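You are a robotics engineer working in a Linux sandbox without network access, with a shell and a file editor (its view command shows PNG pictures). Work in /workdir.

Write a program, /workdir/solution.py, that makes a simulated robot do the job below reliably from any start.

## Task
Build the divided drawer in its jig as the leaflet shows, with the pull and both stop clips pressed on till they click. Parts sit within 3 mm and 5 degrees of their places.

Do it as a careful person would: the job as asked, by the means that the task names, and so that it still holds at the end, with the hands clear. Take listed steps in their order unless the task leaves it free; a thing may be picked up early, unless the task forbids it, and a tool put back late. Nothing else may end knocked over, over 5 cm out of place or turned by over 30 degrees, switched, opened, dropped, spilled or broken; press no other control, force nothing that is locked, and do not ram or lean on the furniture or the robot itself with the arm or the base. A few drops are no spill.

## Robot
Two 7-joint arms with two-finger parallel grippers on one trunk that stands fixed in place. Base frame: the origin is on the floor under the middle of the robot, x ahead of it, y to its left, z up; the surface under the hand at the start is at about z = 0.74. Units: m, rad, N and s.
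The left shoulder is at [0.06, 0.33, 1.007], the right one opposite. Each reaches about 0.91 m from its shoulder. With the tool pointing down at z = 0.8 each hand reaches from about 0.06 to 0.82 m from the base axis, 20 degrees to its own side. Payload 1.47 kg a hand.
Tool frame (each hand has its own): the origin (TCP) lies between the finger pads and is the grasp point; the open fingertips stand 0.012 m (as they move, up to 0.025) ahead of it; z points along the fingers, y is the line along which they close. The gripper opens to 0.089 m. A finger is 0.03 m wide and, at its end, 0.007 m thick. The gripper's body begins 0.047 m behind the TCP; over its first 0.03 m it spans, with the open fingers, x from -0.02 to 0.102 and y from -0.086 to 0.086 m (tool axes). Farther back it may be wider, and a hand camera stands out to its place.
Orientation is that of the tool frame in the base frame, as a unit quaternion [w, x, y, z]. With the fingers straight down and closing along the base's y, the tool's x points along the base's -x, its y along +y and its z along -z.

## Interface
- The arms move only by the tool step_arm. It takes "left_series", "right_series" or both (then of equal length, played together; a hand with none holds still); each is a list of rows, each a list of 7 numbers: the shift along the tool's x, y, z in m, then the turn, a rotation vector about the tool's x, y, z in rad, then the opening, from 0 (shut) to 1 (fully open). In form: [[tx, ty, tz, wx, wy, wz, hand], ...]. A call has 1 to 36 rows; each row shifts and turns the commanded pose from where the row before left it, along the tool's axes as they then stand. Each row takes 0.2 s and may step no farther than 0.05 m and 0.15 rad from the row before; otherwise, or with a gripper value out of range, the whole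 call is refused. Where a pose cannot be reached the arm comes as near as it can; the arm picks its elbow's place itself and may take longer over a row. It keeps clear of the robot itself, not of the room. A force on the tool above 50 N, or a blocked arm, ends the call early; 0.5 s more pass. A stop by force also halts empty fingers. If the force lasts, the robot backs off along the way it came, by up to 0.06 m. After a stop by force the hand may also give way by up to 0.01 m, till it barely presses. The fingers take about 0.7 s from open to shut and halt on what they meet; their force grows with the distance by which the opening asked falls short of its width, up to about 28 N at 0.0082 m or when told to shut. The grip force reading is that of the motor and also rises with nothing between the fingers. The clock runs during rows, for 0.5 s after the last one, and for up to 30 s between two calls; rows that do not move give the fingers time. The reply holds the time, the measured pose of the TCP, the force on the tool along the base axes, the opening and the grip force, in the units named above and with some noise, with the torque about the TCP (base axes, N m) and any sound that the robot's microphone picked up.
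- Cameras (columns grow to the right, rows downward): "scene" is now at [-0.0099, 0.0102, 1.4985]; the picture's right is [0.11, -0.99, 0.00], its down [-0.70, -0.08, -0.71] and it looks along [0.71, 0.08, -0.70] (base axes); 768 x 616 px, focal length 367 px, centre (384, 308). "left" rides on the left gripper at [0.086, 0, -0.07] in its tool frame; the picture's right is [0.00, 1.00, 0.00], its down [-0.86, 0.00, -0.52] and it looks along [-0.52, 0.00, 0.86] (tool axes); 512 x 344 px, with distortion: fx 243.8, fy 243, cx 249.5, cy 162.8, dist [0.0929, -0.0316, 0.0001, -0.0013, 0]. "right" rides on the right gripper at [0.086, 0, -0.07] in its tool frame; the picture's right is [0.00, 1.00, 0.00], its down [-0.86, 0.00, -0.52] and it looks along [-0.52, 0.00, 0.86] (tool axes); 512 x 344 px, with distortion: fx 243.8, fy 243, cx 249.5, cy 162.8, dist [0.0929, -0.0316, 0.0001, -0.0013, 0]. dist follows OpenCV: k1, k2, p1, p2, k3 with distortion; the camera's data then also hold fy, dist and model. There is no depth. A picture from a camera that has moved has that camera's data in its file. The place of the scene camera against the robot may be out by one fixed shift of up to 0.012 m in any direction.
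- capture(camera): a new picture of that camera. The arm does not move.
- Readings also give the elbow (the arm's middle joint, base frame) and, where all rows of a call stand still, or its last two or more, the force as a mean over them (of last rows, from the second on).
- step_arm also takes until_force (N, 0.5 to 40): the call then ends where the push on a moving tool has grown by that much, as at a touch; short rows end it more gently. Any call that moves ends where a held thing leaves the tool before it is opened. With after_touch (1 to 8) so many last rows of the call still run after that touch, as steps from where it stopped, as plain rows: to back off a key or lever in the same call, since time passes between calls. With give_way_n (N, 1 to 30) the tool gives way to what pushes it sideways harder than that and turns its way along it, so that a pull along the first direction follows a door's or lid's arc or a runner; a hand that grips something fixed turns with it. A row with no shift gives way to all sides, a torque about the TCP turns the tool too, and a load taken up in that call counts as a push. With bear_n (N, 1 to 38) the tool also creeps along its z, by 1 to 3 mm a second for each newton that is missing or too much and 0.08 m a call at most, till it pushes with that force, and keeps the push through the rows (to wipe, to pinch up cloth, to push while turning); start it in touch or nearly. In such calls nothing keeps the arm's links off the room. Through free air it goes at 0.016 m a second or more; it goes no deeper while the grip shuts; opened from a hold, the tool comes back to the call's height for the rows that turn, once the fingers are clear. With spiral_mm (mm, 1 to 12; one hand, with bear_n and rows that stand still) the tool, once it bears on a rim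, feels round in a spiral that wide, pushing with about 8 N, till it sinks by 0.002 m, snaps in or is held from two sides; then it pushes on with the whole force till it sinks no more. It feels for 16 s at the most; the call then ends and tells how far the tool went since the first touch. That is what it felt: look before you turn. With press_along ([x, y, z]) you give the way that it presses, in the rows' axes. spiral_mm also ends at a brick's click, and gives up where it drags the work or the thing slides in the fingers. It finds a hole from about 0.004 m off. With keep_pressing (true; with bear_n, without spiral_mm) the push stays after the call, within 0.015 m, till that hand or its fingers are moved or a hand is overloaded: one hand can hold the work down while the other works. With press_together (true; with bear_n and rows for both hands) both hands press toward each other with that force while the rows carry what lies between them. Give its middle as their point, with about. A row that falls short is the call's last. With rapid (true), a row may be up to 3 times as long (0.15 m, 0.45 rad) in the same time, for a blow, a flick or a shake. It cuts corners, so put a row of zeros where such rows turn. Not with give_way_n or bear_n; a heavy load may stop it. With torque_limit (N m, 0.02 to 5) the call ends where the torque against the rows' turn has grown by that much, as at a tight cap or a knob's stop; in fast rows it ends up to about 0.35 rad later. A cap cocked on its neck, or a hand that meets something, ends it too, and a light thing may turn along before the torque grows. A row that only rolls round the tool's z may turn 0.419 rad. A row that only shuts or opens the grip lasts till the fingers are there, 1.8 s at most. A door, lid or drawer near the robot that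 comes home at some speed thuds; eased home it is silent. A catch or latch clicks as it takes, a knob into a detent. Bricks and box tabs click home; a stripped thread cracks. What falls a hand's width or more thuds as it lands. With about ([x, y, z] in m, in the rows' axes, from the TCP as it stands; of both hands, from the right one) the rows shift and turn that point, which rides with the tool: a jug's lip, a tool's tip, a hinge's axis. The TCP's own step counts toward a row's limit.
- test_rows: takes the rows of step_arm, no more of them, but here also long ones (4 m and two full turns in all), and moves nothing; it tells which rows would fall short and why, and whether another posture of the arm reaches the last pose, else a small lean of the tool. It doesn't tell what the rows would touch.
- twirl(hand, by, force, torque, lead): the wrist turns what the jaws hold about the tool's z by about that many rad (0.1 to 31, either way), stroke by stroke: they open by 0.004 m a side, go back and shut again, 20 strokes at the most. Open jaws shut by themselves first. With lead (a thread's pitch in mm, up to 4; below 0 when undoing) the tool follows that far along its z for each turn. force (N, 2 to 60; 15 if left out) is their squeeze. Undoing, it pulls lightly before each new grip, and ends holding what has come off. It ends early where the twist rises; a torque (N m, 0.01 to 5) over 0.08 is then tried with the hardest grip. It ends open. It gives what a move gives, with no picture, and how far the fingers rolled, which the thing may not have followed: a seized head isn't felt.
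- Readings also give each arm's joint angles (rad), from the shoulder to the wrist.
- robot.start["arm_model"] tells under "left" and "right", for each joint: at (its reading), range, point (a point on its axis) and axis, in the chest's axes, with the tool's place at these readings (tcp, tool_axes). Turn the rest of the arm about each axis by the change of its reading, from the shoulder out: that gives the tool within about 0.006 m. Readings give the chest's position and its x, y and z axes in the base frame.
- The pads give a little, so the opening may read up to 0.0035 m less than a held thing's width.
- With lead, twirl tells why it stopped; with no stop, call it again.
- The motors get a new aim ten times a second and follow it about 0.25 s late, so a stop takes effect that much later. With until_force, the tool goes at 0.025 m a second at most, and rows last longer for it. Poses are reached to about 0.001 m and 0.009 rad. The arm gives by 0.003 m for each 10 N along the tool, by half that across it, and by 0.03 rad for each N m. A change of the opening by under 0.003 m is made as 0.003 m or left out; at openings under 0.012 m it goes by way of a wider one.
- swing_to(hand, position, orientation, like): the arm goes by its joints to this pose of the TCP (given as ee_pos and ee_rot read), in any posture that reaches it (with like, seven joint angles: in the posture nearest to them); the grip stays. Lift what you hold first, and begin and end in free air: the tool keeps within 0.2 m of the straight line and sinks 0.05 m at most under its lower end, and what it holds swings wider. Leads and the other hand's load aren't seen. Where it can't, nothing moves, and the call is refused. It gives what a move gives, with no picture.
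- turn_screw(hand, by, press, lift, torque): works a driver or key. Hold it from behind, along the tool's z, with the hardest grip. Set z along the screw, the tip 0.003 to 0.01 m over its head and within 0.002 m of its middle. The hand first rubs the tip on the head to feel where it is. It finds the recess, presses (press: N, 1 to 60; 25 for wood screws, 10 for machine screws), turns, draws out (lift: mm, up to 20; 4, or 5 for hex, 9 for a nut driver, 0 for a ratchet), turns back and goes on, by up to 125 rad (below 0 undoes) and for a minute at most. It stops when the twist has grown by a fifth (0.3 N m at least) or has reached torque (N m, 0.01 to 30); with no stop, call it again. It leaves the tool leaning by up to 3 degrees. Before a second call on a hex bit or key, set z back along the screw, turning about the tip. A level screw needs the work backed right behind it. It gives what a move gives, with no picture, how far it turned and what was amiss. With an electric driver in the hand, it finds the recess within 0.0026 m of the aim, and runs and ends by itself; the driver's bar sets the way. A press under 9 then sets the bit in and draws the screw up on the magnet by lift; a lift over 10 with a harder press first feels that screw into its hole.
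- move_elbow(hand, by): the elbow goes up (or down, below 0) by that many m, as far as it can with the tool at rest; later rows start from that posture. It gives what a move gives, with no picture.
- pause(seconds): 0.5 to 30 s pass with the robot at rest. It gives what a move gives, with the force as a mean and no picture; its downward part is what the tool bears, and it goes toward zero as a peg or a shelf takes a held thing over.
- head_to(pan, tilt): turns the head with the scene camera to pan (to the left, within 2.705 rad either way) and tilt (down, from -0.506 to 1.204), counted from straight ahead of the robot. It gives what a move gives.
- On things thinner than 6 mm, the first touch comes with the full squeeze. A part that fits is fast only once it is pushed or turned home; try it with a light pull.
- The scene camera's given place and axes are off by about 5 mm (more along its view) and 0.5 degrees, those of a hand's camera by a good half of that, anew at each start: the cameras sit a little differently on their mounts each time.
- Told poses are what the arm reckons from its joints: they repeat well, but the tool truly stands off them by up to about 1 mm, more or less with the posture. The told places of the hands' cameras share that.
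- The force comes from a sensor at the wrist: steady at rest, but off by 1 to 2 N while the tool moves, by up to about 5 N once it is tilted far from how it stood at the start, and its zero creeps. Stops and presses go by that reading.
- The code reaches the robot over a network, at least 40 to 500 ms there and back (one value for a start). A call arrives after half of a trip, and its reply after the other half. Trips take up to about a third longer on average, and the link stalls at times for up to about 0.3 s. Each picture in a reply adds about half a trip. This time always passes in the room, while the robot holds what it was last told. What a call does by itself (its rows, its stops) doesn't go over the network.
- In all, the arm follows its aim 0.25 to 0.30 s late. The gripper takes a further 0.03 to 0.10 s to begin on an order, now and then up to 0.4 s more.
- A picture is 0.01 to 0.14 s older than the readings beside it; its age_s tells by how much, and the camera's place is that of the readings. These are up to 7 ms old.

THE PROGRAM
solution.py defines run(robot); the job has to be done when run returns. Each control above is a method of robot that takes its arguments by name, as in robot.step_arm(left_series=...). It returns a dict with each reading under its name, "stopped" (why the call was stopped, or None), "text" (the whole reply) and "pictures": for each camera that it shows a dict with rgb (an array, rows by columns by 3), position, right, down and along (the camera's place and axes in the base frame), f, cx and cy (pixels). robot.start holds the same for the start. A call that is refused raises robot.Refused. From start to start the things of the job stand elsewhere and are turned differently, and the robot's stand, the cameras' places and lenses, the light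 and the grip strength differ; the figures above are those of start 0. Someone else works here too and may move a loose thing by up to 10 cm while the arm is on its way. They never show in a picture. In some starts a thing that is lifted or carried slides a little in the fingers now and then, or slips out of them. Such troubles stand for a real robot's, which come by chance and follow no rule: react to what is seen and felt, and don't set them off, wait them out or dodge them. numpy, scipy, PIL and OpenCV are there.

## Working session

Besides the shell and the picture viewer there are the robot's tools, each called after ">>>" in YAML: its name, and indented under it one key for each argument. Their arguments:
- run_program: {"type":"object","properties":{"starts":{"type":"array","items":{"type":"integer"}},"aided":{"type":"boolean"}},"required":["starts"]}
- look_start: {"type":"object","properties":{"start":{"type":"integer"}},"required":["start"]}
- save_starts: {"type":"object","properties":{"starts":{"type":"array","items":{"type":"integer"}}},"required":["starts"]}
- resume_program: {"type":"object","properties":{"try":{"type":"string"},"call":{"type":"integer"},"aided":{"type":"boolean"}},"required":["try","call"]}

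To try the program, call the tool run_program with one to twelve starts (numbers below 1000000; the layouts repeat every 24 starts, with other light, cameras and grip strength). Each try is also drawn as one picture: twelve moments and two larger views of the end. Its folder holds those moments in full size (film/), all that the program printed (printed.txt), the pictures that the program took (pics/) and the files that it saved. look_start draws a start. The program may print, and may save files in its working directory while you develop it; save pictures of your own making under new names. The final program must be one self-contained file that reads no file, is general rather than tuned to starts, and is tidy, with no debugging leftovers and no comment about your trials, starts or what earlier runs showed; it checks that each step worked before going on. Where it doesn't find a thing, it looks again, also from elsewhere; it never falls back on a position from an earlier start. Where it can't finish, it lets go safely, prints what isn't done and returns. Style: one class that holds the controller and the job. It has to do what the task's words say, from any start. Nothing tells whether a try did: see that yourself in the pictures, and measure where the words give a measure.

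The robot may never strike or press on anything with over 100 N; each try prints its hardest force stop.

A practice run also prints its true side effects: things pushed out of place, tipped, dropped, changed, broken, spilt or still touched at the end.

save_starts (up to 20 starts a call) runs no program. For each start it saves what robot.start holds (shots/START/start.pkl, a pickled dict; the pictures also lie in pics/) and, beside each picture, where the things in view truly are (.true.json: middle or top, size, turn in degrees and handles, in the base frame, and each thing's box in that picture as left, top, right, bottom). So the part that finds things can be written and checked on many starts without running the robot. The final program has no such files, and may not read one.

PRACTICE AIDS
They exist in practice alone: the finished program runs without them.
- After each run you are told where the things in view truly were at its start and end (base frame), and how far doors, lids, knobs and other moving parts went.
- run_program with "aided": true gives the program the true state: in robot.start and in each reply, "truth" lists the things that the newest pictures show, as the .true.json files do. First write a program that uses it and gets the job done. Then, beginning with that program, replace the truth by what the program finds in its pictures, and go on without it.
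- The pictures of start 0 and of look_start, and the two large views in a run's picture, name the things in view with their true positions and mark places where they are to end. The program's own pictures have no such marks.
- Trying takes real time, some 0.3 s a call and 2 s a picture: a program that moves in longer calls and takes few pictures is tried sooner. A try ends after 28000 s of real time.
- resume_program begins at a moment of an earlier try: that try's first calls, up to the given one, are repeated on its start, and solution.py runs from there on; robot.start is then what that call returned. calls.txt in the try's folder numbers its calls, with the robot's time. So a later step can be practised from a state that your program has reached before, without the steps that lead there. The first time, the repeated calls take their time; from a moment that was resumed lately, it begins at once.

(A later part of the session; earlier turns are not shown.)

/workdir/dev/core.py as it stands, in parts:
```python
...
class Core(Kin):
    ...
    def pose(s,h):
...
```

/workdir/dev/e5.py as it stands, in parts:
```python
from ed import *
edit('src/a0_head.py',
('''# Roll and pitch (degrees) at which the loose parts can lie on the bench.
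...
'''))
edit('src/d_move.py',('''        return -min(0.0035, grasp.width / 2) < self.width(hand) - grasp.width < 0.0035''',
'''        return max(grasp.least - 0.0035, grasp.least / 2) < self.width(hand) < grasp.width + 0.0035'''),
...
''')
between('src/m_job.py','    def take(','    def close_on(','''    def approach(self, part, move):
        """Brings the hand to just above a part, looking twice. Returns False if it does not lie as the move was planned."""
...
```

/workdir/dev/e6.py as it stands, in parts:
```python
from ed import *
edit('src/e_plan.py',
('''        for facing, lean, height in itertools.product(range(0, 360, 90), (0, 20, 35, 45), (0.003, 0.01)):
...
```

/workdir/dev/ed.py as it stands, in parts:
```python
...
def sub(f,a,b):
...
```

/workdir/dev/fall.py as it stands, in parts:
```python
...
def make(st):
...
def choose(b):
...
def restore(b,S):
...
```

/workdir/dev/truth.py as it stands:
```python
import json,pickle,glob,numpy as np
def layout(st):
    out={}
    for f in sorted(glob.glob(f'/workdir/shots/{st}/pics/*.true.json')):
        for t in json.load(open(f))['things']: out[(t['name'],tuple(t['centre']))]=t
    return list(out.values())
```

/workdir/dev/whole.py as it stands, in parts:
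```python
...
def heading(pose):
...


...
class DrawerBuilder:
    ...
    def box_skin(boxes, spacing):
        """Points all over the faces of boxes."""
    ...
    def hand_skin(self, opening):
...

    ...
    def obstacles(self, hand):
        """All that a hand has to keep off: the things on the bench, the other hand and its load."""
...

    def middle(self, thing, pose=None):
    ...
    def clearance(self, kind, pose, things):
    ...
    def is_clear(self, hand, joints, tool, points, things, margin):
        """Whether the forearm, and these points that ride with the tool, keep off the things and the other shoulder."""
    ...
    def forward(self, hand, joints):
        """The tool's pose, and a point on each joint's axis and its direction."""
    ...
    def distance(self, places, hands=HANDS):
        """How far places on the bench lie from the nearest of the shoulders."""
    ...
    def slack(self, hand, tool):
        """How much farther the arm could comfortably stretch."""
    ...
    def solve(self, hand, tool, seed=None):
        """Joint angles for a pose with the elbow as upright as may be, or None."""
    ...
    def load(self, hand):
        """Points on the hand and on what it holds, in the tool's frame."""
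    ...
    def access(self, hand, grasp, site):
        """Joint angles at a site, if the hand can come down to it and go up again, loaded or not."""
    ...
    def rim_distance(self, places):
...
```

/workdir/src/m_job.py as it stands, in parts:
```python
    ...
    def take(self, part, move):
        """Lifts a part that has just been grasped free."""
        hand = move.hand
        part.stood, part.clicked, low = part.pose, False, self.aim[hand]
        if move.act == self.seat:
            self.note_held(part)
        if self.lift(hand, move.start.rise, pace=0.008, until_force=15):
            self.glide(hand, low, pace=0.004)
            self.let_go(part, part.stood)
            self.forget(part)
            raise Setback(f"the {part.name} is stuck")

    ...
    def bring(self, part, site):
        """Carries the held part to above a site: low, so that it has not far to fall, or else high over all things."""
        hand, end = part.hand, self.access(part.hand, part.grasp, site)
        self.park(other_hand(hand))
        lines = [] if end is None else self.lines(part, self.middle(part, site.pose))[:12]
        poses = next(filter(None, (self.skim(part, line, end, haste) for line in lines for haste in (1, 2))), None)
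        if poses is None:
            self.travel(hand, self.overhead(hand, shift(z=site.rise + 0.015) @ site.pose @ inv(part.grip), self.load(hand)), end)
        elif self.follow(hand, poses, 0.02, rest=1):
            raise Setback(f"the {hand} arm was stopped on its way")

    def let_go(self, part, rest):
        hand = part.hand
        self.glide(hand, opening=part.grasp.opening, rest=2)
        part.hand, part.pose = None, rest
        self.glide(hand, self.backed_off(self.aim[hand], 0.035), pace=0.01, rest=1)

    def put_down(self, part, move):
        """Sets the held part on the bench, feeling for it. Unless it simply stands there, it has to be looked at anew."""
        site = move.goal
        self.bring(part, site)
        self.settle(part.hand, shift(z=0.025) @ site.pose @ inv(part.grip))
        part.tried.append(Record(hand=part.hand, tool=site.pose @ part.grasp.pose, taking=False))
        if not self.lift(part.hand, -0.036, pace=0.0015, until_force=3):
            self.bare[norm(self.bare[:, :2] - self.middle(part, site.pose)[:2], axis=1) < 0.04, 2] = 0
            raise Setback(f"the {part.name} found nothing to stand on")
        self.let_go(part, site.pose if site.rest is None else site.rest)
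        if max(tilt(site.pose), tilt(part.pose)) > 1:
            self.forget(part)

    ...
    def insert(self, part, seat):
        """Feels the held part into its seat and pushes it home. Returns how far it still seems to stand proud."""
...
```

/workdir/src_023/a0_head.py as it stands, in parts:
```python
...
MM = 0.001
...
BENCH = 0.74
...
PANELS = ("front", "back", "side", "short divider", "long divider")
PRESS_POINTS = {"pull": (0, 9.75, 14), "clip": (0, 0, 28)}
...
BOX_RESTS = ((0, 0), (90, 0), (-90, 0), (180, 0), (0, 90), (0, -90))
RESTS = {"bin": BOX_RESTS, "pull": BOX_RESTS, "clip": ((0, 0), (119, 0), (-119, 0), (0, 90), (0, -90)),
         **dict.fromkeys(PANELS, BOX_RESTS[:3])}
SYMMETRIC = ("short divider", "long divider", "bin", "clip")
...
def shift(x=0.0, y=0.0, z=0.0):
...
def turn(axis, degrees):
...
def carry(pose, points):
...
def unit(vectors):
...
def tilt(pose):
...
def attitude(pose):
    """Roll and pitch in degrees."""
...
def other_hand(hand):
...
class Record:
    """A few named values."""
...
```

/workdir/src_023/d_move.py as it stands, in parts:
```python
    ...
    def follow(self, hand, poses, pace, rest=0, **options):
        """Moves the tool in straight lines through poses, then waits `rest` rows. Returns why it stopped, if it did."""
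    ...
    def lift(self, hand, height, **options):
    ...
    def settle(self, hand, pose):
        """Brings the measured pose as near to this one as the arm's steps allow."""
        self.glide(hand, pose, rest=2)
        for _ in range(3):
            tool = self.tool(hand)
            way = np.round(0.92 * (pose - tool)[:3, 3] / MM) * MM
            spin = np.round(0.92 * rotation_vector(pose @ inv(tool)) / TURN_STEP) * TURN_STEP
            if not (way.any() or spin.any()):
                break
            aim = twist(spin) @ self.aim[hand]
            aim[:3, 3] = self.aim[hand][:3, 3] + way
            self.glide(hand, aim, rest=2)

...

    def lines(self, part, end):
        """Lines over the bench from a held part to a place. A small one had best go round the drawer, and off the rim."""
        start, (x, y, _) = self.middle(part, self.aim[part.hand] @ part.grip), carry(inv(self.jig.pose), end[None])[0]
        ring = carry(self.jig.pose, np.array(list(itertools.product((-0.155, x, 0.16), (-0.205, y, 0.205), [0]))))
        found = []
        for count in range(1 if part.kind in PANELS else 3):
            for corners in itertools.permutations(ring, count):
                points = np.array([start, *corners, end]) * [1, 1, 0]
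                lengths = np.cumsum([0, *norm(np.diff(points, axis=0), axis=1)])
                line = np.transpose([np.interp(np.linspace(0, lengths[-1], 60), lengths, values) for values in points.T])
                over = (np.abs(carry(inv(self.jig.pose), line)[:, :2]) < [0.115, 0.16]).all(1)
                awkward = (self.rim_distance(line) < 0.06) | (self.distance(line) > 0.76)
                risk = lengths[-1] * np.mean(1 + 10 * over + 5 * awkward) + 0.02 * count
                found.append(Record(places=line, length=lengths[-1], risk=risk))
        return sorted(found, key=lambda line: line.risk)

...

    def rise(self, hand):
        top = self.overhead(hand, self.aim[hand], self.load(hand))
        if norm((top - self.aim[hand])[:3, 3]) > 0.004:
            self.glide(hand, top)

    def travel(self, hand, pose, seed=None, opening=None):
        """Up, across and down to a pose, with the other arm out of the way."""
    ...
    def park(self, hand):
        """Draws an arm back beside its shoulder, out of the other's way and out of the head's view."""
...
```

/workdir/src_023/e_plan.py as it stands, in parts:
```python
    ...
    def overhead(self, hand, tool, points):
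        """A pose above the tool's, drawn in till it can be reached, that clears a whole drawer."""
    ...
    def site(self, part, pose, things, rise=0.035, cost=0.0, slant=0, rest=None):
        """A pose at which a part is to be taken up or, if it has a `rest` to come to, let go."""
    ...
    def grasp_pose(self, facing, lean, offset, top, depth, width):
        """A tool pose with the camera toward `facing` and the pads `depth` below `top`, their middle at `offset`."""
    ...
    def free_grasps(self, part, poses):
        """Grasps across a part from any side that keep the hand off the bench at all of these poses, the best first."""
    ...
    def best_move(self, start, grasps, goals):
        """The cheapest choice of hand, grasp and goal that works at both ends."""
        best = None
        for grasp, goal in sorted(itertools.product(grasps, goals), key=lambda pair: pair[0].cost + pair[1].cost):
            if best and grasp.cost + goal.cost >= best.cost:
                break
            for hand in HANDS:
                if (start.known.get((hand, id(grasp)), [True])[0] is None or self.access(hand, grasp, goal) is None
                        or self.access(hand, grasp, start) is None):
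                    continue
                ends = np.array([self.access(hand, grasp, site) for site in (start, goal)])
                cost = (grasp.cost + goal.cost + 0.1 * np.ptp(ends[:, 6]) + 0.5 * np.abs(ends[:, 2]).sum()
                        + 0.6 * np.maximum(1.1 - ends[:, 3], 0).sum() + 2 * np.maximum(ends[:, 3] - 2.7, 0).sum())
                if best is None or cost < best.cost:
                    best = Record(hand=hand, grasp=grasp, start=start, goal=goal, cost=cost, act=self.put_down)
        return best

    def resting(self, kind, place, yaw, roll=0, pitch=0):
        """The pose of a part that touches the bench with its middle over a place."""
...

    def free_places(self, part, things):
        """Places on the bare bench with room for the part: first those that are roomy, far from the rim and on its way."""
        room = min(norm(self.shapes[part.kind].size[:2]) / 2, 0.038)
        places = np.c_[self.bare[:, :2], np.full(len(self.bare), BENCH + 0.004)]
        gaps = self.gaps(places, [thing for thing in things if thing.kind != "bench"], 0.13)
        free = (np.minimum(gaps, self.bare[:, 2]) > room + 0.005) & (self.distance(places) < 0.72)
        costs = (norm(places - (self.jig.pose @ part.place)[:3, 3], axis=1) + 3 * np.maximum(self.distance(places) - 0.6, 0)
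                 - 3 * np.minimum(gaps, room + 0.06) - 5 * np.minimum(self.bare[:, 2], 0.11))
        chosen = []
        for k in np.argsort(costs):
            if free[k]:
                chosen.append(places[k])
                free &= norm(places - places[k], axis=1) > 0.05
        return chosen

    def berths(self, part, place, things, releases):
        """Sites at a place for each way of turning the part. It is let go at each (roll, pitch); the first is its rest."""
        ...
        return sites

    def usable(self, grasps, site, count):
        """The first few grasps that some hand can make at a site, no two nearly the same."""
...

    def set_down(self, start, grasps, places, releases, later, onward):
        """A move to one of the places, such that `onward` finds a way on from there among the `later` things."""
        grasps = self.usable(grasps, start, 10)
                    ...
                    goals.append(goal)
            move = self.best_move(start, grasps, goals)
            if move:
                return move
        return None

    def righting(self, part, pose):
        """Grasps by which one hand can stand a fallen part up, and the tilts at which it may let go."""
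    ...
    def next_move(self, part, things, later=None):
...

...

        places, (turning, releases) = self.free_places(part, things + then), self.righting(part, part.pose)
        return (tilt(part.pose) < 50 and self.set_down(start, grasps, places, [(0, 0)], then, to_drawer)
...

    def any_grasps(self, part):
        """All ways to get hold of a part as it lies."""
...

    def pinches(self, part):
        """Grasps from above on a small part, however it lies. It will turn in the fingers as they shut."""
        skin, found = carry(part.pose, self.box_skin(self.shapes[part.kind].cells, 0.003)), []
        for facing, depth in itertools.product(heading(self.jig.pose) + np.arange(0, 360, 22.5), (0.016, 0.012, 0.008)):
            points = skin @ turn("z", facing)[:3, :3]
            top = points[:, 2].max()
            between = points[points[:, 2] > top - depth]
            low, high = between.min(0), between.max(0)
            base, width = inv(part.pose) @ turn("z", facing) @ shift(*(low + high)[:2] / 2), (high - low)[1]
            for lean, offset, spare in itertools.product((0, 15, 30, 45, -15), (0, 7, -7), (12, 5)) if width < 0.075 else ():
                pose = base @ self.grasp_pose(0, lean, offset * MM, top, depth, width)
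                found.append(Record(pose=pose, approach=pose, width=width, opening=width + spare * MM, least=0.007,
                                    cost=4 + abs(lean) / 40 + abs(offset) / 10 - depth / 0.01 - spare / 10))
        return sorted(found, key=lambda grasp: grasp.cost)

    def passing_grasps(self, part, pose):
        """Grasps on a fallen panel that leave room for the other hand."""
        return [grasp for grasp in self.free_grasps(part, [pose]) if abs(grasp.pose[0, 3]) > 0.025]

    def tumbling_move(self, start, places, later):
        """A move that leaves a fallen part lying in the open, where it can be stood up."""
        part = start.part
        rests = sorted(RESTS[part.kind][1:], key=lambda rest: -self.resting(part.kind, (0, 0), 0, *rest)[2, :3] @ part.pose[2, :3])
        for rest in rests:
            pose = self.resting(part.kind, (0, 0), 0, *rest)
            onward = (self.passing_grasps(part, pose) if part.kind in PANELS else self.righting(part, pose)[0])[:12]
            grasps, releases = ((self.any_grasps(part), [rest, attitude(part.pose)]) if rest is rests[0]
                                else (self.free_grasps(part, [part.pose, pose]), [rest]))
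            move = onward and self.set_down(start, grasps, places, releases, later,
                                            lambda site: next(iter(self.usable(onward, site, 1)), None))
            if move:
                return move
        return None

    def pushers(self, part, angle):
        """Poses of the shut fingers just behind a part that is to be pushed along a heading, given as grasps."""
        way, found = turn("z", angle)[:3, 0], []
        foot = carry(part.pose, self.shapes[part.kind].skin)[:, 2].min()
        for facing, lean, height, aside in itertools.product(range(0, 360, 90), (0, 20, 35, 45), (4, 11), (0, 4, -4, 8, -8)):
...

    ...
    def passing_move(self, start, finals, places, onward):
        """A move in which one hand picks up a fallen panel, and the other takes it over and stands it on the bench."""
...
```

```bash
cd /workdir && cat /tmp/both.sh; ls /tmp/nom*.pkl | wc -l; cat > dev/ways.py <<'E'
"""dev only: height, length and nearness to rim/drawer of the planned carries"""
from fall import *
kinds=sys.argv[1].split(',')
for st in range(24):
    b=make(st); N=pickle.load(open(f'/tmp/nom{st}.pkl','rb')); o=[]
    for mv in N:
        p=next(p for p in b.parts if p.name==mv['name'])
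        if p.kind in kinds and mv['way']:
            c=np.array([b.middle(p,T) for T,v in mv['way']]); r=c-b.jig.pose[:3,3]
            over=(np.abs(r[:,:2])<[.105,.15]).all(1)
            o.append('%s(%d,%d) %s h%d n%d rim%d ov%d'%(p.name[0],*r[0,:2]*1e3,mv['text'].split(' ')[0].split('@')[0],r[:,2].max()*1e3,len(c),b.rim_distance(c).min()*1e3,over[:45].sum()))
    print(st,'J%.2f,%.2f'%tuple(b.jig.pose[:2,3]),'; '.join(o))
E
cd dev && python3 ways.py clip
```

```text
cd /workdir
python3 dev/fall.py plan $(seq 0 2 22) > /tmp/n0.txt 2>&1 &
python3 dev/fall.py plan $(seq 1 2 23) > /tmp/n1.txt 2>&1; wait
LIMIT=90 python3 dev/fall.py $1 $2 > /tmp/f0.txt 2>&1 &
LIMIT=90 python3 dev/fall.py $2 $3 > /tmp/f1.txt 2>&1; wait
24
0 J0.61,0.08 l(129,-305) R-34>65w24 h61 n62 rim115 ov0; l(-109,-209) L0 h128 n81 rim75 ov0; r(-164,-375) L-34>65w24 h52 n86 rim55 ov0; r(-109,-209) R10 h110 n48 rim115 ov3
1 J0.41,-0.02 l(-178,-94) L0>0w24 h106 n78 rim45 ov0; l(110,220) L59>-40w24 h123 n68 rim335 ov0; l(110,220) L0 h110 n44 rim304 ov6; r(278,-408) R-34>65w24 h52 n48 rim184 ov0; r(190,-199) R0 h128 n41 rim274 ov6
2 J0.66,-0.02 l(-180,-159) L0>0w24 h106 n56 rim45 ov0; l(-109,200) L-34>65w24 h51 n50 rim115 ov0; l(-109,200) L10 h110 n40 rim115 ov9; r(-28,-468) R59>-40w24 h166 n82 rim115 ov0; r(-109,-209) R10 h110 n49 rim115 ov2
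3 J0.46,0.03 l(-78,-185) L-15>-15w26 h155 n60 rim145 ov17; l(190,200) L-34>65w24 h52 n68 rim274 ov0; l(190,200) L0 h110 n40 rim274 ov6; r(-175,-218) R20>20w24 h52 n40 rim45 ov0; r(160,-229) R54>-40w24 h135 n55 rim264 ov0; r(160,-229) R0 h110 n33 rim304 ov5
4 J0.61,0.03 l(-141,-60) L20skew>20w24 h107 n54 rim85 ov0; l(-109,200) L-34>65w24 h51 n63 rim115 ov0; l(-109,200) L0 h110 n40 rim115 ov9; r(-154,-128) R59>-40w24 h152 n78 rim65 ov10; r(40,-419) R0 h110 n45 rim265 ov6
5 J0.66,-0.02 l(-146,-122) L59>-40w24 h132 n68 rim75 ov18; l(-109,200) L10 h110 n40 rim115 ov9; r(-197,-342) R-39>55w24 h133 n54 rim25 ov0; r(-109,-209) R10 h110 n48 rim115 ov3
6 J0.51,-0.02 l(-200,-124) L-29>65w24 h106 n76 rim25 ov0; l(140,240) L0 h110 n47 rim304 ov4; r(151,-413) R59>-40w24 h52 n44 rim314 ov0; r(140,-239) R0 h110 n34 rim304 ov5
7 J0.46,0.03 l(-132,-232) L-34>65w24 h221 n98 rim95 ov0; l(190,200) L0 h194 n43 rim274 ov6; r(-43,-436) R0>0w24 h52 n34 rim185 ov0; r(130,-229) R54>-40w24 h117 n57 rim334 ov0; r(130,-229) R0 h134 n35 rim304 ov5
8 J0.71,0.08 l(147,-160) R45>45w18 h115 n47 rim75 ov12; l(-149,90) L59>-40w24 h131 n61 rim15 ov0; l(-109,200) L20 h110 n40 rim115 ov9; r(-88,-499) R59>-40w24 h122 n63 rim115 ov0; r(-109,-209) R30 h110 n40 rim115 ov9
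9 J0.71,-0.07 l(-26,-183) R10>10w14 h106 n54 rim75 ov0; l(-109,200) L-34>65w24 h134 n61 rim115 ov0; l(-109,200) L40 h110 n51 rim115 ov0; r(135,-502) R-34>65w24 h64 n68 rim115 ov0; r(-109,-209) R20 h110 n39 rim115 ov9
10 J0.46,-0.07 l(-180,55) L-34>65w24 h80 n62 rim45 ov0; l(140,240) L0 h110 n47 rim304 ov4; r(180,-284) R-34>65w24 h71 n52 rim274 ov0; r(190,-149) R0 h110 n36 rim274 ov6
11 J0.71,-0.07 l(81,-179) R15>15w27 h106 n82 rim75 ov0; l(-109,250) L-29>65w24 h49 n39 rim115 ov0; l(-109,200) L40 h110 n51 rim115 ov0; r(-175,-277) L-34>65w24 h52 n46 rim45 ov0; r(-109,-209) R20 h110 n39 rim115 ov9
12 J0.66,-0.02 l(-145,-167) R59>-35w24 h105 n50 rim75 ov0; l(-109,200) L10 h110 n39 rim115 ov9; r(-205,-267) R59>-40w24 h146 n67 rim5 ov0; r(-109,-209) R10 h110 n49 rim115 ov2
13 J0.71,0.03 l(-141,28) L20>20w32 h106 n41 rim85 ov0; l(-109,200) L-39>55w24 h50 n38 rim115 ov0; l(-109,200) L20 h110 n41 rim115 ov9; r(-171,-41) L-34>65w24 h122 n69 rim15 ov0; r(-109,-209) R30 h110 n40 rim115 ov9
14 J0.46,0.03 l(-149,-236) L0>0w24 h106 n80 rim75 ov0; l(110,220) L54>-40w24 h51 n68 rim335 ov0; l(110,220) L0 h146 n44 rim304 ov6; r(-69,-440) R0>0w24 h52 n38 rim155 ov0; r(170,-229) R54>-40w24 h52 n47 rim294 ov0; r(170,-229) R0 h164 n37 rim294 ov5
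15 J0.71,0.08 l(-169,-64) L59>-40w24 h155 n75 rim5 ov0; l(-109,200) L20 h110 n40 rim115 ov9; r(-199,-181) L-34>65w24 h50 n64 rim25 ov0; r(-109,-209) R30 h110 n40 rim115 ov9
16 J0.66,0.08 l(-183,-113) L0>0w24 h106 n40 rim45 ov0; l(-109,200) L-39>55w24 h122 n66 rim105 ov0; l(-109,200) L10 h110 n49 rim115 ov2; r(-115,-499) R-34>65w24 h157 n63 rim105 ov1; r(-109,-209) R20 h110 n40 rim115 ov9
17 J0.66,-0.12 l(-143,-136) R0>0w32 h106 n44 rim85 ov0; l(-109,200) L-34>65w24 h132 n56 rim115 ov0; l(-109,200) R20 h110 n40 rim115 ov9; r(-175,-202) R-39>55w24 h133 n55 rim45 ov0; r(-109,-209) R10 h110 n48 rim115 ov3
18 J0.66,-0.12 l(-142,-158) R0>0w24 h106 n51 rim75 ov0; l(-109,200) L59>-40w24 h122 n69 rim55 ov0; l(-109,200) R20 h110 n40 rim115 ov9; r(-11,-180) R10>10w32 h52 n23 rim115 ov0; r(-109,-209) R-39>55w24 h132 n53 rim115 ov0; r(-109,-209) R10 h110 n49 rim115 ov2
19 J0.71,-0.02 l(-179,-226) R64>-30w24 h115 n51 rim45 ov0; l(-109,200) L20 h110 n41 rim115 ov9; r(-190,-386) L59>-40w24 h52 n42 rim35 ov0; r(-109,-209) R20 h110 n40 rim115 ov9
20 J0.56,0.03 l(97,-440) R10>10w24 h106 n78 rim75 ov0; l(-109,250) L59>-40w24 h64 n78 rim115 ov0; l(100,210) L0 h110 n45 rim304 ov6; r(-184,-493) R54>-40w24 h132 n60 rim45 ov0; r(130,-229) R0 h110 n32 rim304 ov5
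21 J0.66,-0.02 l(86,-181) R30>36w27 h111 n79 rim75 ov0; l(-109,200) L-34>65w24 h51 n50 rim115 ov0; l(-109,200) L10 h110 n40 rim115 ov9; r(-190,-402) R59>-40w24 h52 n67 rim35 ov0; r(-109,-209) R10 h110 n49 rim115 ov2
22 J0.46,0.03 l(-193,33) L-39>55w24 h133 n65 rim35 ov11; l(120,230) L0 h122 n32 rim304 ov5; r(-42,-535) R-39>55w24 h73 n46 rim185 ov0; r(150,-239) R0 h122 n34 rim304 ov5
23 J0.61,-0.07 l(-188,-40) L-34>65w24 h115 n58 rim35 ov0; l(-109,200) L10 h110 n49 rim115 ov2; r(-89,-371) R59>-40w24 h156 n84 rim115 ov0; r(-109,-209) R0 h122 n48 rim115 ov2
```

```bash
cd /workdir && cat dev/plan_test.py | head -40; cat > dev/skimwhy.py <<'E'
from fall import *
import collections
for st in map(int,sys.argv[1:]):
    b=make(st); N=pickle.load(open(f'/tmp/nom{st}.pkl','rb'))
    for mv in N:
        p=next(p for p in b.parts if p.name==mv['name'])
        if p.kind=='clip' and '>' in mv['text'] and max(b.middle(p,T)[2] for T,v in mv['way'])>.855:
            restore(b,mv['state']); p,m=choose(b); np.set_printoptions(precision=1)
            print(st,mv['text'],'\n  ',b.access(m.hand,m.grasp,m.start),b.access(m.hand,m.grasp,m.goal),'yaw %.0f -> %.0f'%(heading(p.pose),heading(m.goal.rest)))
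E
cd dev && python3 skimwhy.py 1 9 12 16 17
```

```text
import sys,time; sys.path.insert(0,'/workdir/dev')
from truth import *; import build
globals().update(build.load())
def from_truth(b,t):
    kind=t['name'].replace('drawer ','').replace('stop ','').replace('edge ','')
    c=np.array(t['centre']); yaw=t['yaw']
    if kind=='clip': return kind,shift(*c)@turn('z',yaw)@turn('x',t['tilt'])@shift(z=-0.014)
    if kind in('back','side'): yaw+=180
    return kind,shift(c[0],c[1],t['foot_top_z'][0])@turn('z',yaw)
def setup(b,L):
    J=np.array([t for t in L if t['name']=='drawer front'][0]['centre'])+[.01,-.415,0]; J[2]=.74
    b.jig=b.add_fixture('jig',shift(*J)); b.add_fixture('bottom',shift(*J)); b.add_fixture('felt',shift(*J))
    lf=[t for t in L if t['name']=='drawer leaflet']
    known=json.load(open('/workdir/dev/leaf.json')).get('%.2f %.2f %.3f'%(J[0],J[1],[t for t in L if t['name']=='edge pull'][0]['centre'][0]))
    c,yaw=known or ((lf[0]['centre'],lf[0]['yaw']) if lf else (J+[.28,0.05,0],-90))
    b.add_fixture('leaflet',shift(c[0],c[1],.74)@turn('z',yaw)@shift(y=-.0965)@turn('x',-29))
    pool=[from_truth(b,t) for t in L if t['name'] not in('drawer leaflet','drawer bottom')]
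    for p in b.parts:
        c=[i for i,(k,T) in enumerate(pool) if k==p.kind]
        key={'left side':lambda T:-T[1,3],'right short divider':lambda T:T[1,3],'far long divider':lambda T:T[1,3],'left clip':lambda T:-T[1,3]}.get(p.name,lambda T:0)
        i=min(c,key=lambda i:key(pool[i][1])); p.pose=pool.pop(i)[1]
        if p.kind in PANELS: b.add_fixture('rack',shift(x=J[0]-p.pose[0,3]-(.01 if p.pose[1,3]>J[1] else 0))@p.pose)
    g=np.array([(x,y) for x in np.arange(-.24,.38,.01) for y in np.arange(-.68,.7,.01)])
    b.bare=np.c_[g+J[:2],np.minimum(np.minimum(g[:,0]+.24,.38-g[:,0]),np.minimum(g[:,1]+.68,.7-g[:,1]))]
def describe(b,p,m):
    m.final=m.act==b.seat
    if m.act==b.pass_over: return 'PASS %s lean%d w%d off%d>%d'%(m.hand,tilt(p.pose@m.grasp.pose@turn('x',180)),m.grasp.width*1e3,m.grasp.pose[0,3]*1e3,m.second.pose[0,3]*1e3)
    if not m.act: return 'SHOVE %s lean%d by %s'%(m.hand,tilt(p.pose@m.grasp.pose@turn('x',180)),np.round(m.way[:2]*1e3))
    T=p.pose@m.grasp.approach; G=m.goal.pose@m.grasp.pose
    ln=lambda T:int(round(np.degrees(np.arccos(min(1,-T[2,2])))*np.sign(T[2,0]+1e-9)))
    s=f"{m.hand[0].upper()}{ln(T)}"
    if p.kind in PANELS:
        o=(m.grasp.pose[:3,3]+0.015*m.grasp.pose[:3,2])[0]
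        if abs(o)>.012:s+=f"o{o*1e3:.0f}"
    if not np.allclose(m.grasp.approach,m.grasp.pose): s+='skew'
    if m.goal.slant: s+=f"s{m.goal.slant}"
    if not m.final: s+=f">{ln(G)}w{m.grasp.width*1e3:.0f}@{(G-b.jig.pose)[0,3]*1e3:.0f},{(G-b.jig.pose)[1,3]*1e3:.0f}"+(f" tilt{tilt(p.pose):.0f}>{tilt(m.goal.pose):.0f}>{tilt(m.goal.rest):.0f}" if tilt(p.pose)>3 else '')
    return s
def simulate(b):
    out=[]
1 L59>-40w24@110,243 tilt119>20>0 
   [-0.2  0.6  0.   2.1  1.2  1.2 -2.6] [-0.   0.4  0.   2.2  1.   0.9  0.7] yaw 180 -> 0
9 L-34>65w24@-131,212 tilt119>20>0 
   [0.2 0.6 0.  1.9 0.9 0.8 1. ] [ 0.2  0.9  0.   2.4 -0.3 -1.2 -0. ] yaw 180 -> 60
12 R59>-40w24@-130,-221 tilt119>20>0 
   [-0.4  0.5 -0.   2.2  1.   1.2 -2.7] [ 0.   0.5 -0.1  2.6 -0.7 -0.7 -3. ] yaw 0 -> 120
16 L-39>55w24@-134,200 tilt119>25>0 
   [-0.1  0.4  0.   2.3  1.3  0.6  0.8] [ 0.2  0.7 -0.   2.7  0.2 -1.2  0.1] yaw -150 -> 90
16 R-34>65w24@-134,-210 tilt119>20>0 
   [-0.   0.8  0.   1.5 -0.3  1.4 -0.4] [ 0.7  0.9  0.   2.4  0.7 -1.2  0.1] yaw 121 -> 90
17 L-34>65w24@-131,212 tilt119>20>0 
   [0.3 0.9 0.  1.3 0.4 1.4 0.6] [ 0.4  0.9  0.   2.5 -0.1 -1.3 -0. ] yaw 120 -> 60
17 R-39>55w24@-134,-210 tilt119>25>0 
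   [-0.2  0.6 -0.   1.9  0.5  1.2  0.5] [-0.   0.7  0.   2.7  0.  -1.2 -0. ] yaw 32 -> 90
```

```bash
cd /workdir && python3 - <<'E'
import sys; sys.path.insert(0,'dev')
from ed import *
between('src/d_move.py','    def lines(self, part, end):','    def rise(self, hand):','''    def lines(self, part, start, end):
        """Lines over the bench from one place to another. A small part had best go round the drawer, and off the rim."""
        x, y, _ = carry(inv(self.jig.pose), end[None])[0]
        ring = carry(self.jig.pose, np.array(list(itertools.product((-0.155, x, 0.16), (-0.205, y, 0.205), [0]))))
        found = []
        for count in range(1 if part.kind in PANELS else 3):
            for corners in itertools.permutations(ring, count):
                points = np.array([start, *corners, end]) * [1, 1, 0]
                lengths = np.cumsum([0, *norm(np.diff(points, axis=0), axis=1)])
                line = np.transpose([np.interp(np.linspace(0, lengths[-1], 60), lengths, values) for values in points.T])
                over = (np.abs(carry(inv(self.jig.pose), line)[:, :2]) < [0.115, 0.16]).all(1)
                awkward = (self.rim_distance(line) < 0.06) | (self.distance(line) > 0.76)
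                risk = lengths[-1] * np.mean(1 + 10 * over + 5 * awkward) + 0.02 * count
                found.append(Record(places=line, length=lengths[-1], risk=risk))
        return sorted(found, key=lambda line: line.risk)

    @staticmethod
    def headroom(part):
        """How high over the bare bench a part is carried. The smallest would bounce away if they fell far."""
        return 0.01 if part.kind in PRESS_POINTS else 0.03

    def skim(self, trip, line, haste):
        """Tool poses that take a part along a line just above all things, or None.

        The tool turns as it would between the trip's two postures, and has done so after 1 / `haste` of the line.
        """
        hand, part, joints, change = trip.hand, trip.part, trip.start, trip.end - trip.start
        margin, tools = 0.018 + self.shapes[part.kind].size[0] / 30, []
        for share in np.linspace(0, 1, int(max(line.length / 0.015, haste * np.abs(change).max() / 0.1)) + 2):
            tool = self.forward(hand, trip.start + min(haste * share, 1) * change)[0]
            tool[:3, 3] += line.places[round(59 * share)] - self.middle(part, tool @ trip.grip)
            tool[2, 3] += BENCH + self.headroom(part) - carry(tool, trip.points)[:, 2].min()
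            for _ in range(7):
                while self.gaps(carry(tool, trip.points), trip.things, margin).min() < margin:
                    tool[2, 3] += 0.006
                if self.slack(hand, tool) >= 0:
                    break
                tool[:2, 3] += unit((self.arms[hand].shoulder - tool[:3, 3])[:2]) * 0.005
            tools.append(tool)
        for tool, height in zip(tools, ndimage.maximum_filter1d([tool[2, 3] for tool in tools], 3)):
            tool[2, 3], before = height, joints
            joints = self.solve(hand, tool, before)
            if (joints is None or np.abs(joints - before).max() > 0.7
                    or not self.is_clear(hand, joints, tool, trip.points, trip.things + [self.bench], MM * 8)):
                return None
        return tools if np.abs(joints - trip.end).max() < 1 else None

    def low_way(self, part, hand, grasp, tool, joints, site, tries):
        """Tool poses that take a part, held with the tool and the joints so, to just above a site, or None."""
        grip = part.grip if part.hand else inv(grasp.pose)
        trip = Record(part=part, hand=hand, grip=grip, start=joints, end=self.access(hand, grasp, site),
                      points=np.vstack([self.hand_skin(grasp.width), carry(grip, self.shapes[part.kind].skin)]),
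                      things=[thing for thing in self.obstacles(hand) if thing not in (part, self.bench)])
        lines = self.lines(part, self.middle(part, tool @ grip), self.middle(part, site.pose))[:tries]
        ways = (self.skim(trip, line, haste) for line in lines for haste in (1, 2) if trip.end is not None)
        return next(filter(None, ways), None)

''')
between('src/m_job.py','        hand, end = part.hand, self.access(part.hand, part.grasp, site)','        elif self.follow(hand, poses, 0.02, rest=1):','''        hand = part.hand
        self.park(other_hand(hand))
        poses = self.low_way(part, hand, part.grasp, self.aim[hand], self.joints(hand), site, 12)
        if poses is None:
            above = shift(z=site.rise + 0.015) @ site.pose @ inv(part.grip)
            self.travel(hand, self.overhead(hand, above, self.load(hand)), self.access(hand, part.grasp, site))
''')
sub('m_job.py','''        if self.lift(hand, move.start.rise, pace=0.008, until_force=15):''','''        alone = self.clearance(part.kind, shift(z=0.012) @ part.pose, move.start.others) > 0.01
        height = self.headroom(part) if alone and part.kind in PRESS_POINTS else move.start.rise
        if self.lift(hand, height, pace=0.008, until_force=15):''')
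sub('m_job.py','''        self.settle(part.hand, shift(z=0.025) @ site.pose @ inv(part.grip))
        part.tried.append(Record(hand=part.hand, tool=site.pose @ part.grasp.pose, taking=False))
        if not self.lift(part.hand, -0.036, pace=0.0015, until_force=3):''','''        height = min(self.headroom(part), 0.025)
        self.settle(part.hand, shift(z=height) @ site.pose @ inv(part.grip))
        part.tried.append(Record(hand=part.hand, tool=site.pose @ part.grasp.pose, taking=False))
        if not self.lift(part.hand, -height - 0.011, pace=0.0015, until_force=3):''')
sub('a0_head.py','''RESTS = {"bin": BOX_RESTS, "pull": BOX_RESTS, "clip": ((0, 0), (119, 0), (-119, 0), (0, 90), (0, -90)),
''','''RESTS = {"bin": BOX_RESTS, "pull": BOX_RESTS, "clip": ((0, 0), (119, 0), (-119, 0), *BOX_RESTS[3:]),
''')
# planner
sub('e_plan.py','''                cost = (grasp.cost + goal.cost + 0.1 * np.ptp(ends[:, 6]) + 0.5 * np.abs(ends[:, 2]).sum()''','''                cost = (grasp.cost + goal.cost + 0.15 * np.ptp(ends, axis=0).sum() + 0.5 * np.abs(ends[:, 2]).sum()''')
between('src/e_plan.py','    def free_places(self, part, things):','    def berths(','''    def free_places(self, part, things, nearby=False):
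        """Places on the bare bench with room for the part.

        Those come first that are roomy, far from the rim, and near its seat or, if `nearby`, near where it lies.
        """
        room = min(norm(self.shapes[part.kind].size[:2]) / 2, 0.038)
        places = np.c_[self.bare[:, :2], np.full(len(self.bare), BENCH + 0.004)]
        gaps = self.gaps(places, [thing for thing in things if thing.kind != "bench"], 0.13)
        free = (np.minimum(gaps, self.bare[:, 2]) > room + 0.005) & (self.distance(places) < 0.72)
        ways = 2.5 * (places - self.middle(part)) if nearby else places - (self.jig.pose @ part.place)[:3, 3]
        costs = (norm(ways, axis=1) + 3 * np.maximum(self.distance(places) - 0.6, 0)
                 - 3 * np.minimum(gaps, room + 0.06) - 5 * np.minimum(self.bare[:, 2], 0.11))
        chosen = []
        for k in np.argsort(costs):
            if free[k]:
                chosen.append(places[k])
                free &= norm(places - places[k], axis=1) > 0.05
        return chosen

''')
sub('e_plan.py','''    def set_down(self, start, grasps, places, releases, later, onward):
        """A move to one of the places, such that `onward` finds a way on from there among the `later` things."""''','''    def stays_low(self, move):
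        """Whether a move can be made without lifting the part much."""
        part, hand, grasp = move.start.part, move.hand, move.grasp
        tools = self.low_way(part, hand, grasp, move.start.pose @ grasp.pose, self.access(hand, grasp, move.start), move.goal, 1)
        return tools and max(self.middle(part, tool @ inv(grasp.pose))[2] for tool in tools) < BENCH + 0.065

    def set_down(self, start, grasps, places, releases, later, onward, low=False):
        """A move to one of the places, such that `onward` finds a way on from there among the `later` things."""''')
sub('e_plan.py','''            move = self.best_move(start, grasps, goals)
            if move:
                return move
        return None
''','''            for _ in range(3):
                move = self.best_move(start, grasps, goals)
                if move and (not low or self.stays_low(move)):
                    return move
                goals = [goal for goal in goals if move and goal.rest is not move.goal.rest]
        return None
''')
between('src/e_plan.py','        places, (turning, releases) = self.free_places(part, things + then), self.righting(part, part.pose)','    def any_grasps(','''        def to_hand(site):
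            return next(iter(self.usable(grasps, site, 1)), None)

        places, (turning, releases) = self.free_places(part, things + then), self.righting(part, part.pose)
        nearby = self.free_places(part, things + then, nearby=True) if part.kind in PRESS_POINTS else []
        on_the_spot = (self.set_down(start, turning, nearby[:5], releases, then, onward, low=True)
                       for onward in (to_drawer, to_hand) if tilt(part.pose) > 4)
        return (tilt(part.pose) < 50 and self.set_down(start, grasps, places, [(0, 0)], then, to_drawer)
                or next(filter(None, on_the_spot), None)
                or self.set_down(start, turning, places, releases, then, to_drawer)
                or part.kind in PANELS and self.passing_move(start, finals, places, to_drawer)
                or self.tumbling_move(start, nearby or places, then))

''')
between('src/e_plan.py','    def tumbling_move(self, start, places, later):','    def pushers(','''    def tumbling_move(self, start, places, later):
        """A move that leaves a fallen part lying in the open: so that it can be stood up, or else just as it lies."""
        part = start.part
        poses = {rest: self.resting(part.kind, (0, 0), 0, *rest) for rest in RESTS[part.kind][1:]}
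        rests = sorted(poses, key=lambda rest: -poses[rest][2, :3] @ part.pose[2, :3])
        options = [(rest, self.passing_grasps(part, poses[rest]) if part.kind in PANELS else self.righting(part, poses[rest])[0])
                   for rest in rests]
        if not options[0][1]:
            options.append((rests[0], self.free_grasps(part, [poses[rests[0]]])))
        for rest, onward in options:
            grasps, releases = ((self.any_grasps(part), [rest, attitude(part.pose)]) if rest == rests[0]
                                else (self.free_grasps(part, [part.pose, poses[rest]]), [rest]))
            move = onward and self.set_down(start, grasps, places, releases, later,
                                            lambda site: next(iter(self.usable(onward[:12], site, 1)), None))
            if move:
                return move
        return None

''')
between('src/e_plan.py','    def pinches(self, part):','    def passing_grasps(','''    def pinches(self, part):
        """Grasps from above on a small part or one of its walls, however it lies. It may turn as the fingers shut."""
        skin, found = carry(part.pose, self.box_skin(self.shapes[part.kind].cells, 0.003)), []
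        flattest = part.pose[:2, np.argmin(np.abs(part.pose[2, :3]))]
        facings = np.r_[heading(self.jig.pose) + np.arange(0, 360, 22.5),
                        np.degrees(np.arctan2(*flattest[::-1])) + np.arange(0, 360, 90)]
        for facing, depth in itertools.product(facings, (0.016, 0.012, 0.008)):
            points = skin @ turn("z", facing)[:3, :3]
            top = points[:, 2].max()
            between = points[points[:, 2] > top - depth]
            between = between[np.argsort(between[:, 1])]
            walls = np.split(between, np.flatnonzero(np.diff(between[:, 1]) > 0.011) + 1)
            for piece in [between] + walls * (len(walls) > 1):
                low, high = piece.min(0), piece.max(0)
                base, width = inv(part.pose) @ turn("z", facing) @ shift(*(low + high)[:2] / 2), (high - low)[1]
                for lean, offset, spare in itertools.product((0, 15, 30, 45, -15), (0, 7, -7), (12, 5)) if width < 0.075 else ():
                    pose = base @ self.grasp_pose(0, lean, offset * MM, top, depth, width)
                    found.append(Record(pose=pose, approach=pose, width=width, opening=width + spare * MM,
                                        least=0.007 if piece is between else 0.003,
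                                        cost=4 + abs(lean) / 40 + abs(offset) / 10 - depth / 0.01 - spare / 10))
        return sorted(found, key=lambda grasp: grasp.cost)

''')
E
cat > /tmp/plans.sh <<'E'
cd /workdir
python3 dev/fall.py plan $(seq 0 2 22) > /tmp/n0.txt 2>&1 &
python3 dev/fall.py plan $(seq 1 2 23) > /tmp/n1.txt 2>&1; wait
cat /tmp/n0.txt /tmp/n1.txt | grep -E "NONE|WAY|Error|line " ; cat /tmp/n0.txt /tmp/n1.txt | cut -d' ' -f1-3 | sort -n | tr '\n' ';'
E
time sh /tmp/plans.sh; cd dev; python3 ways.py clip
```

```text
Still running in the background as job /tmp/bash_jobs.1000/43b3c5b89c67 (pid 14994).
```

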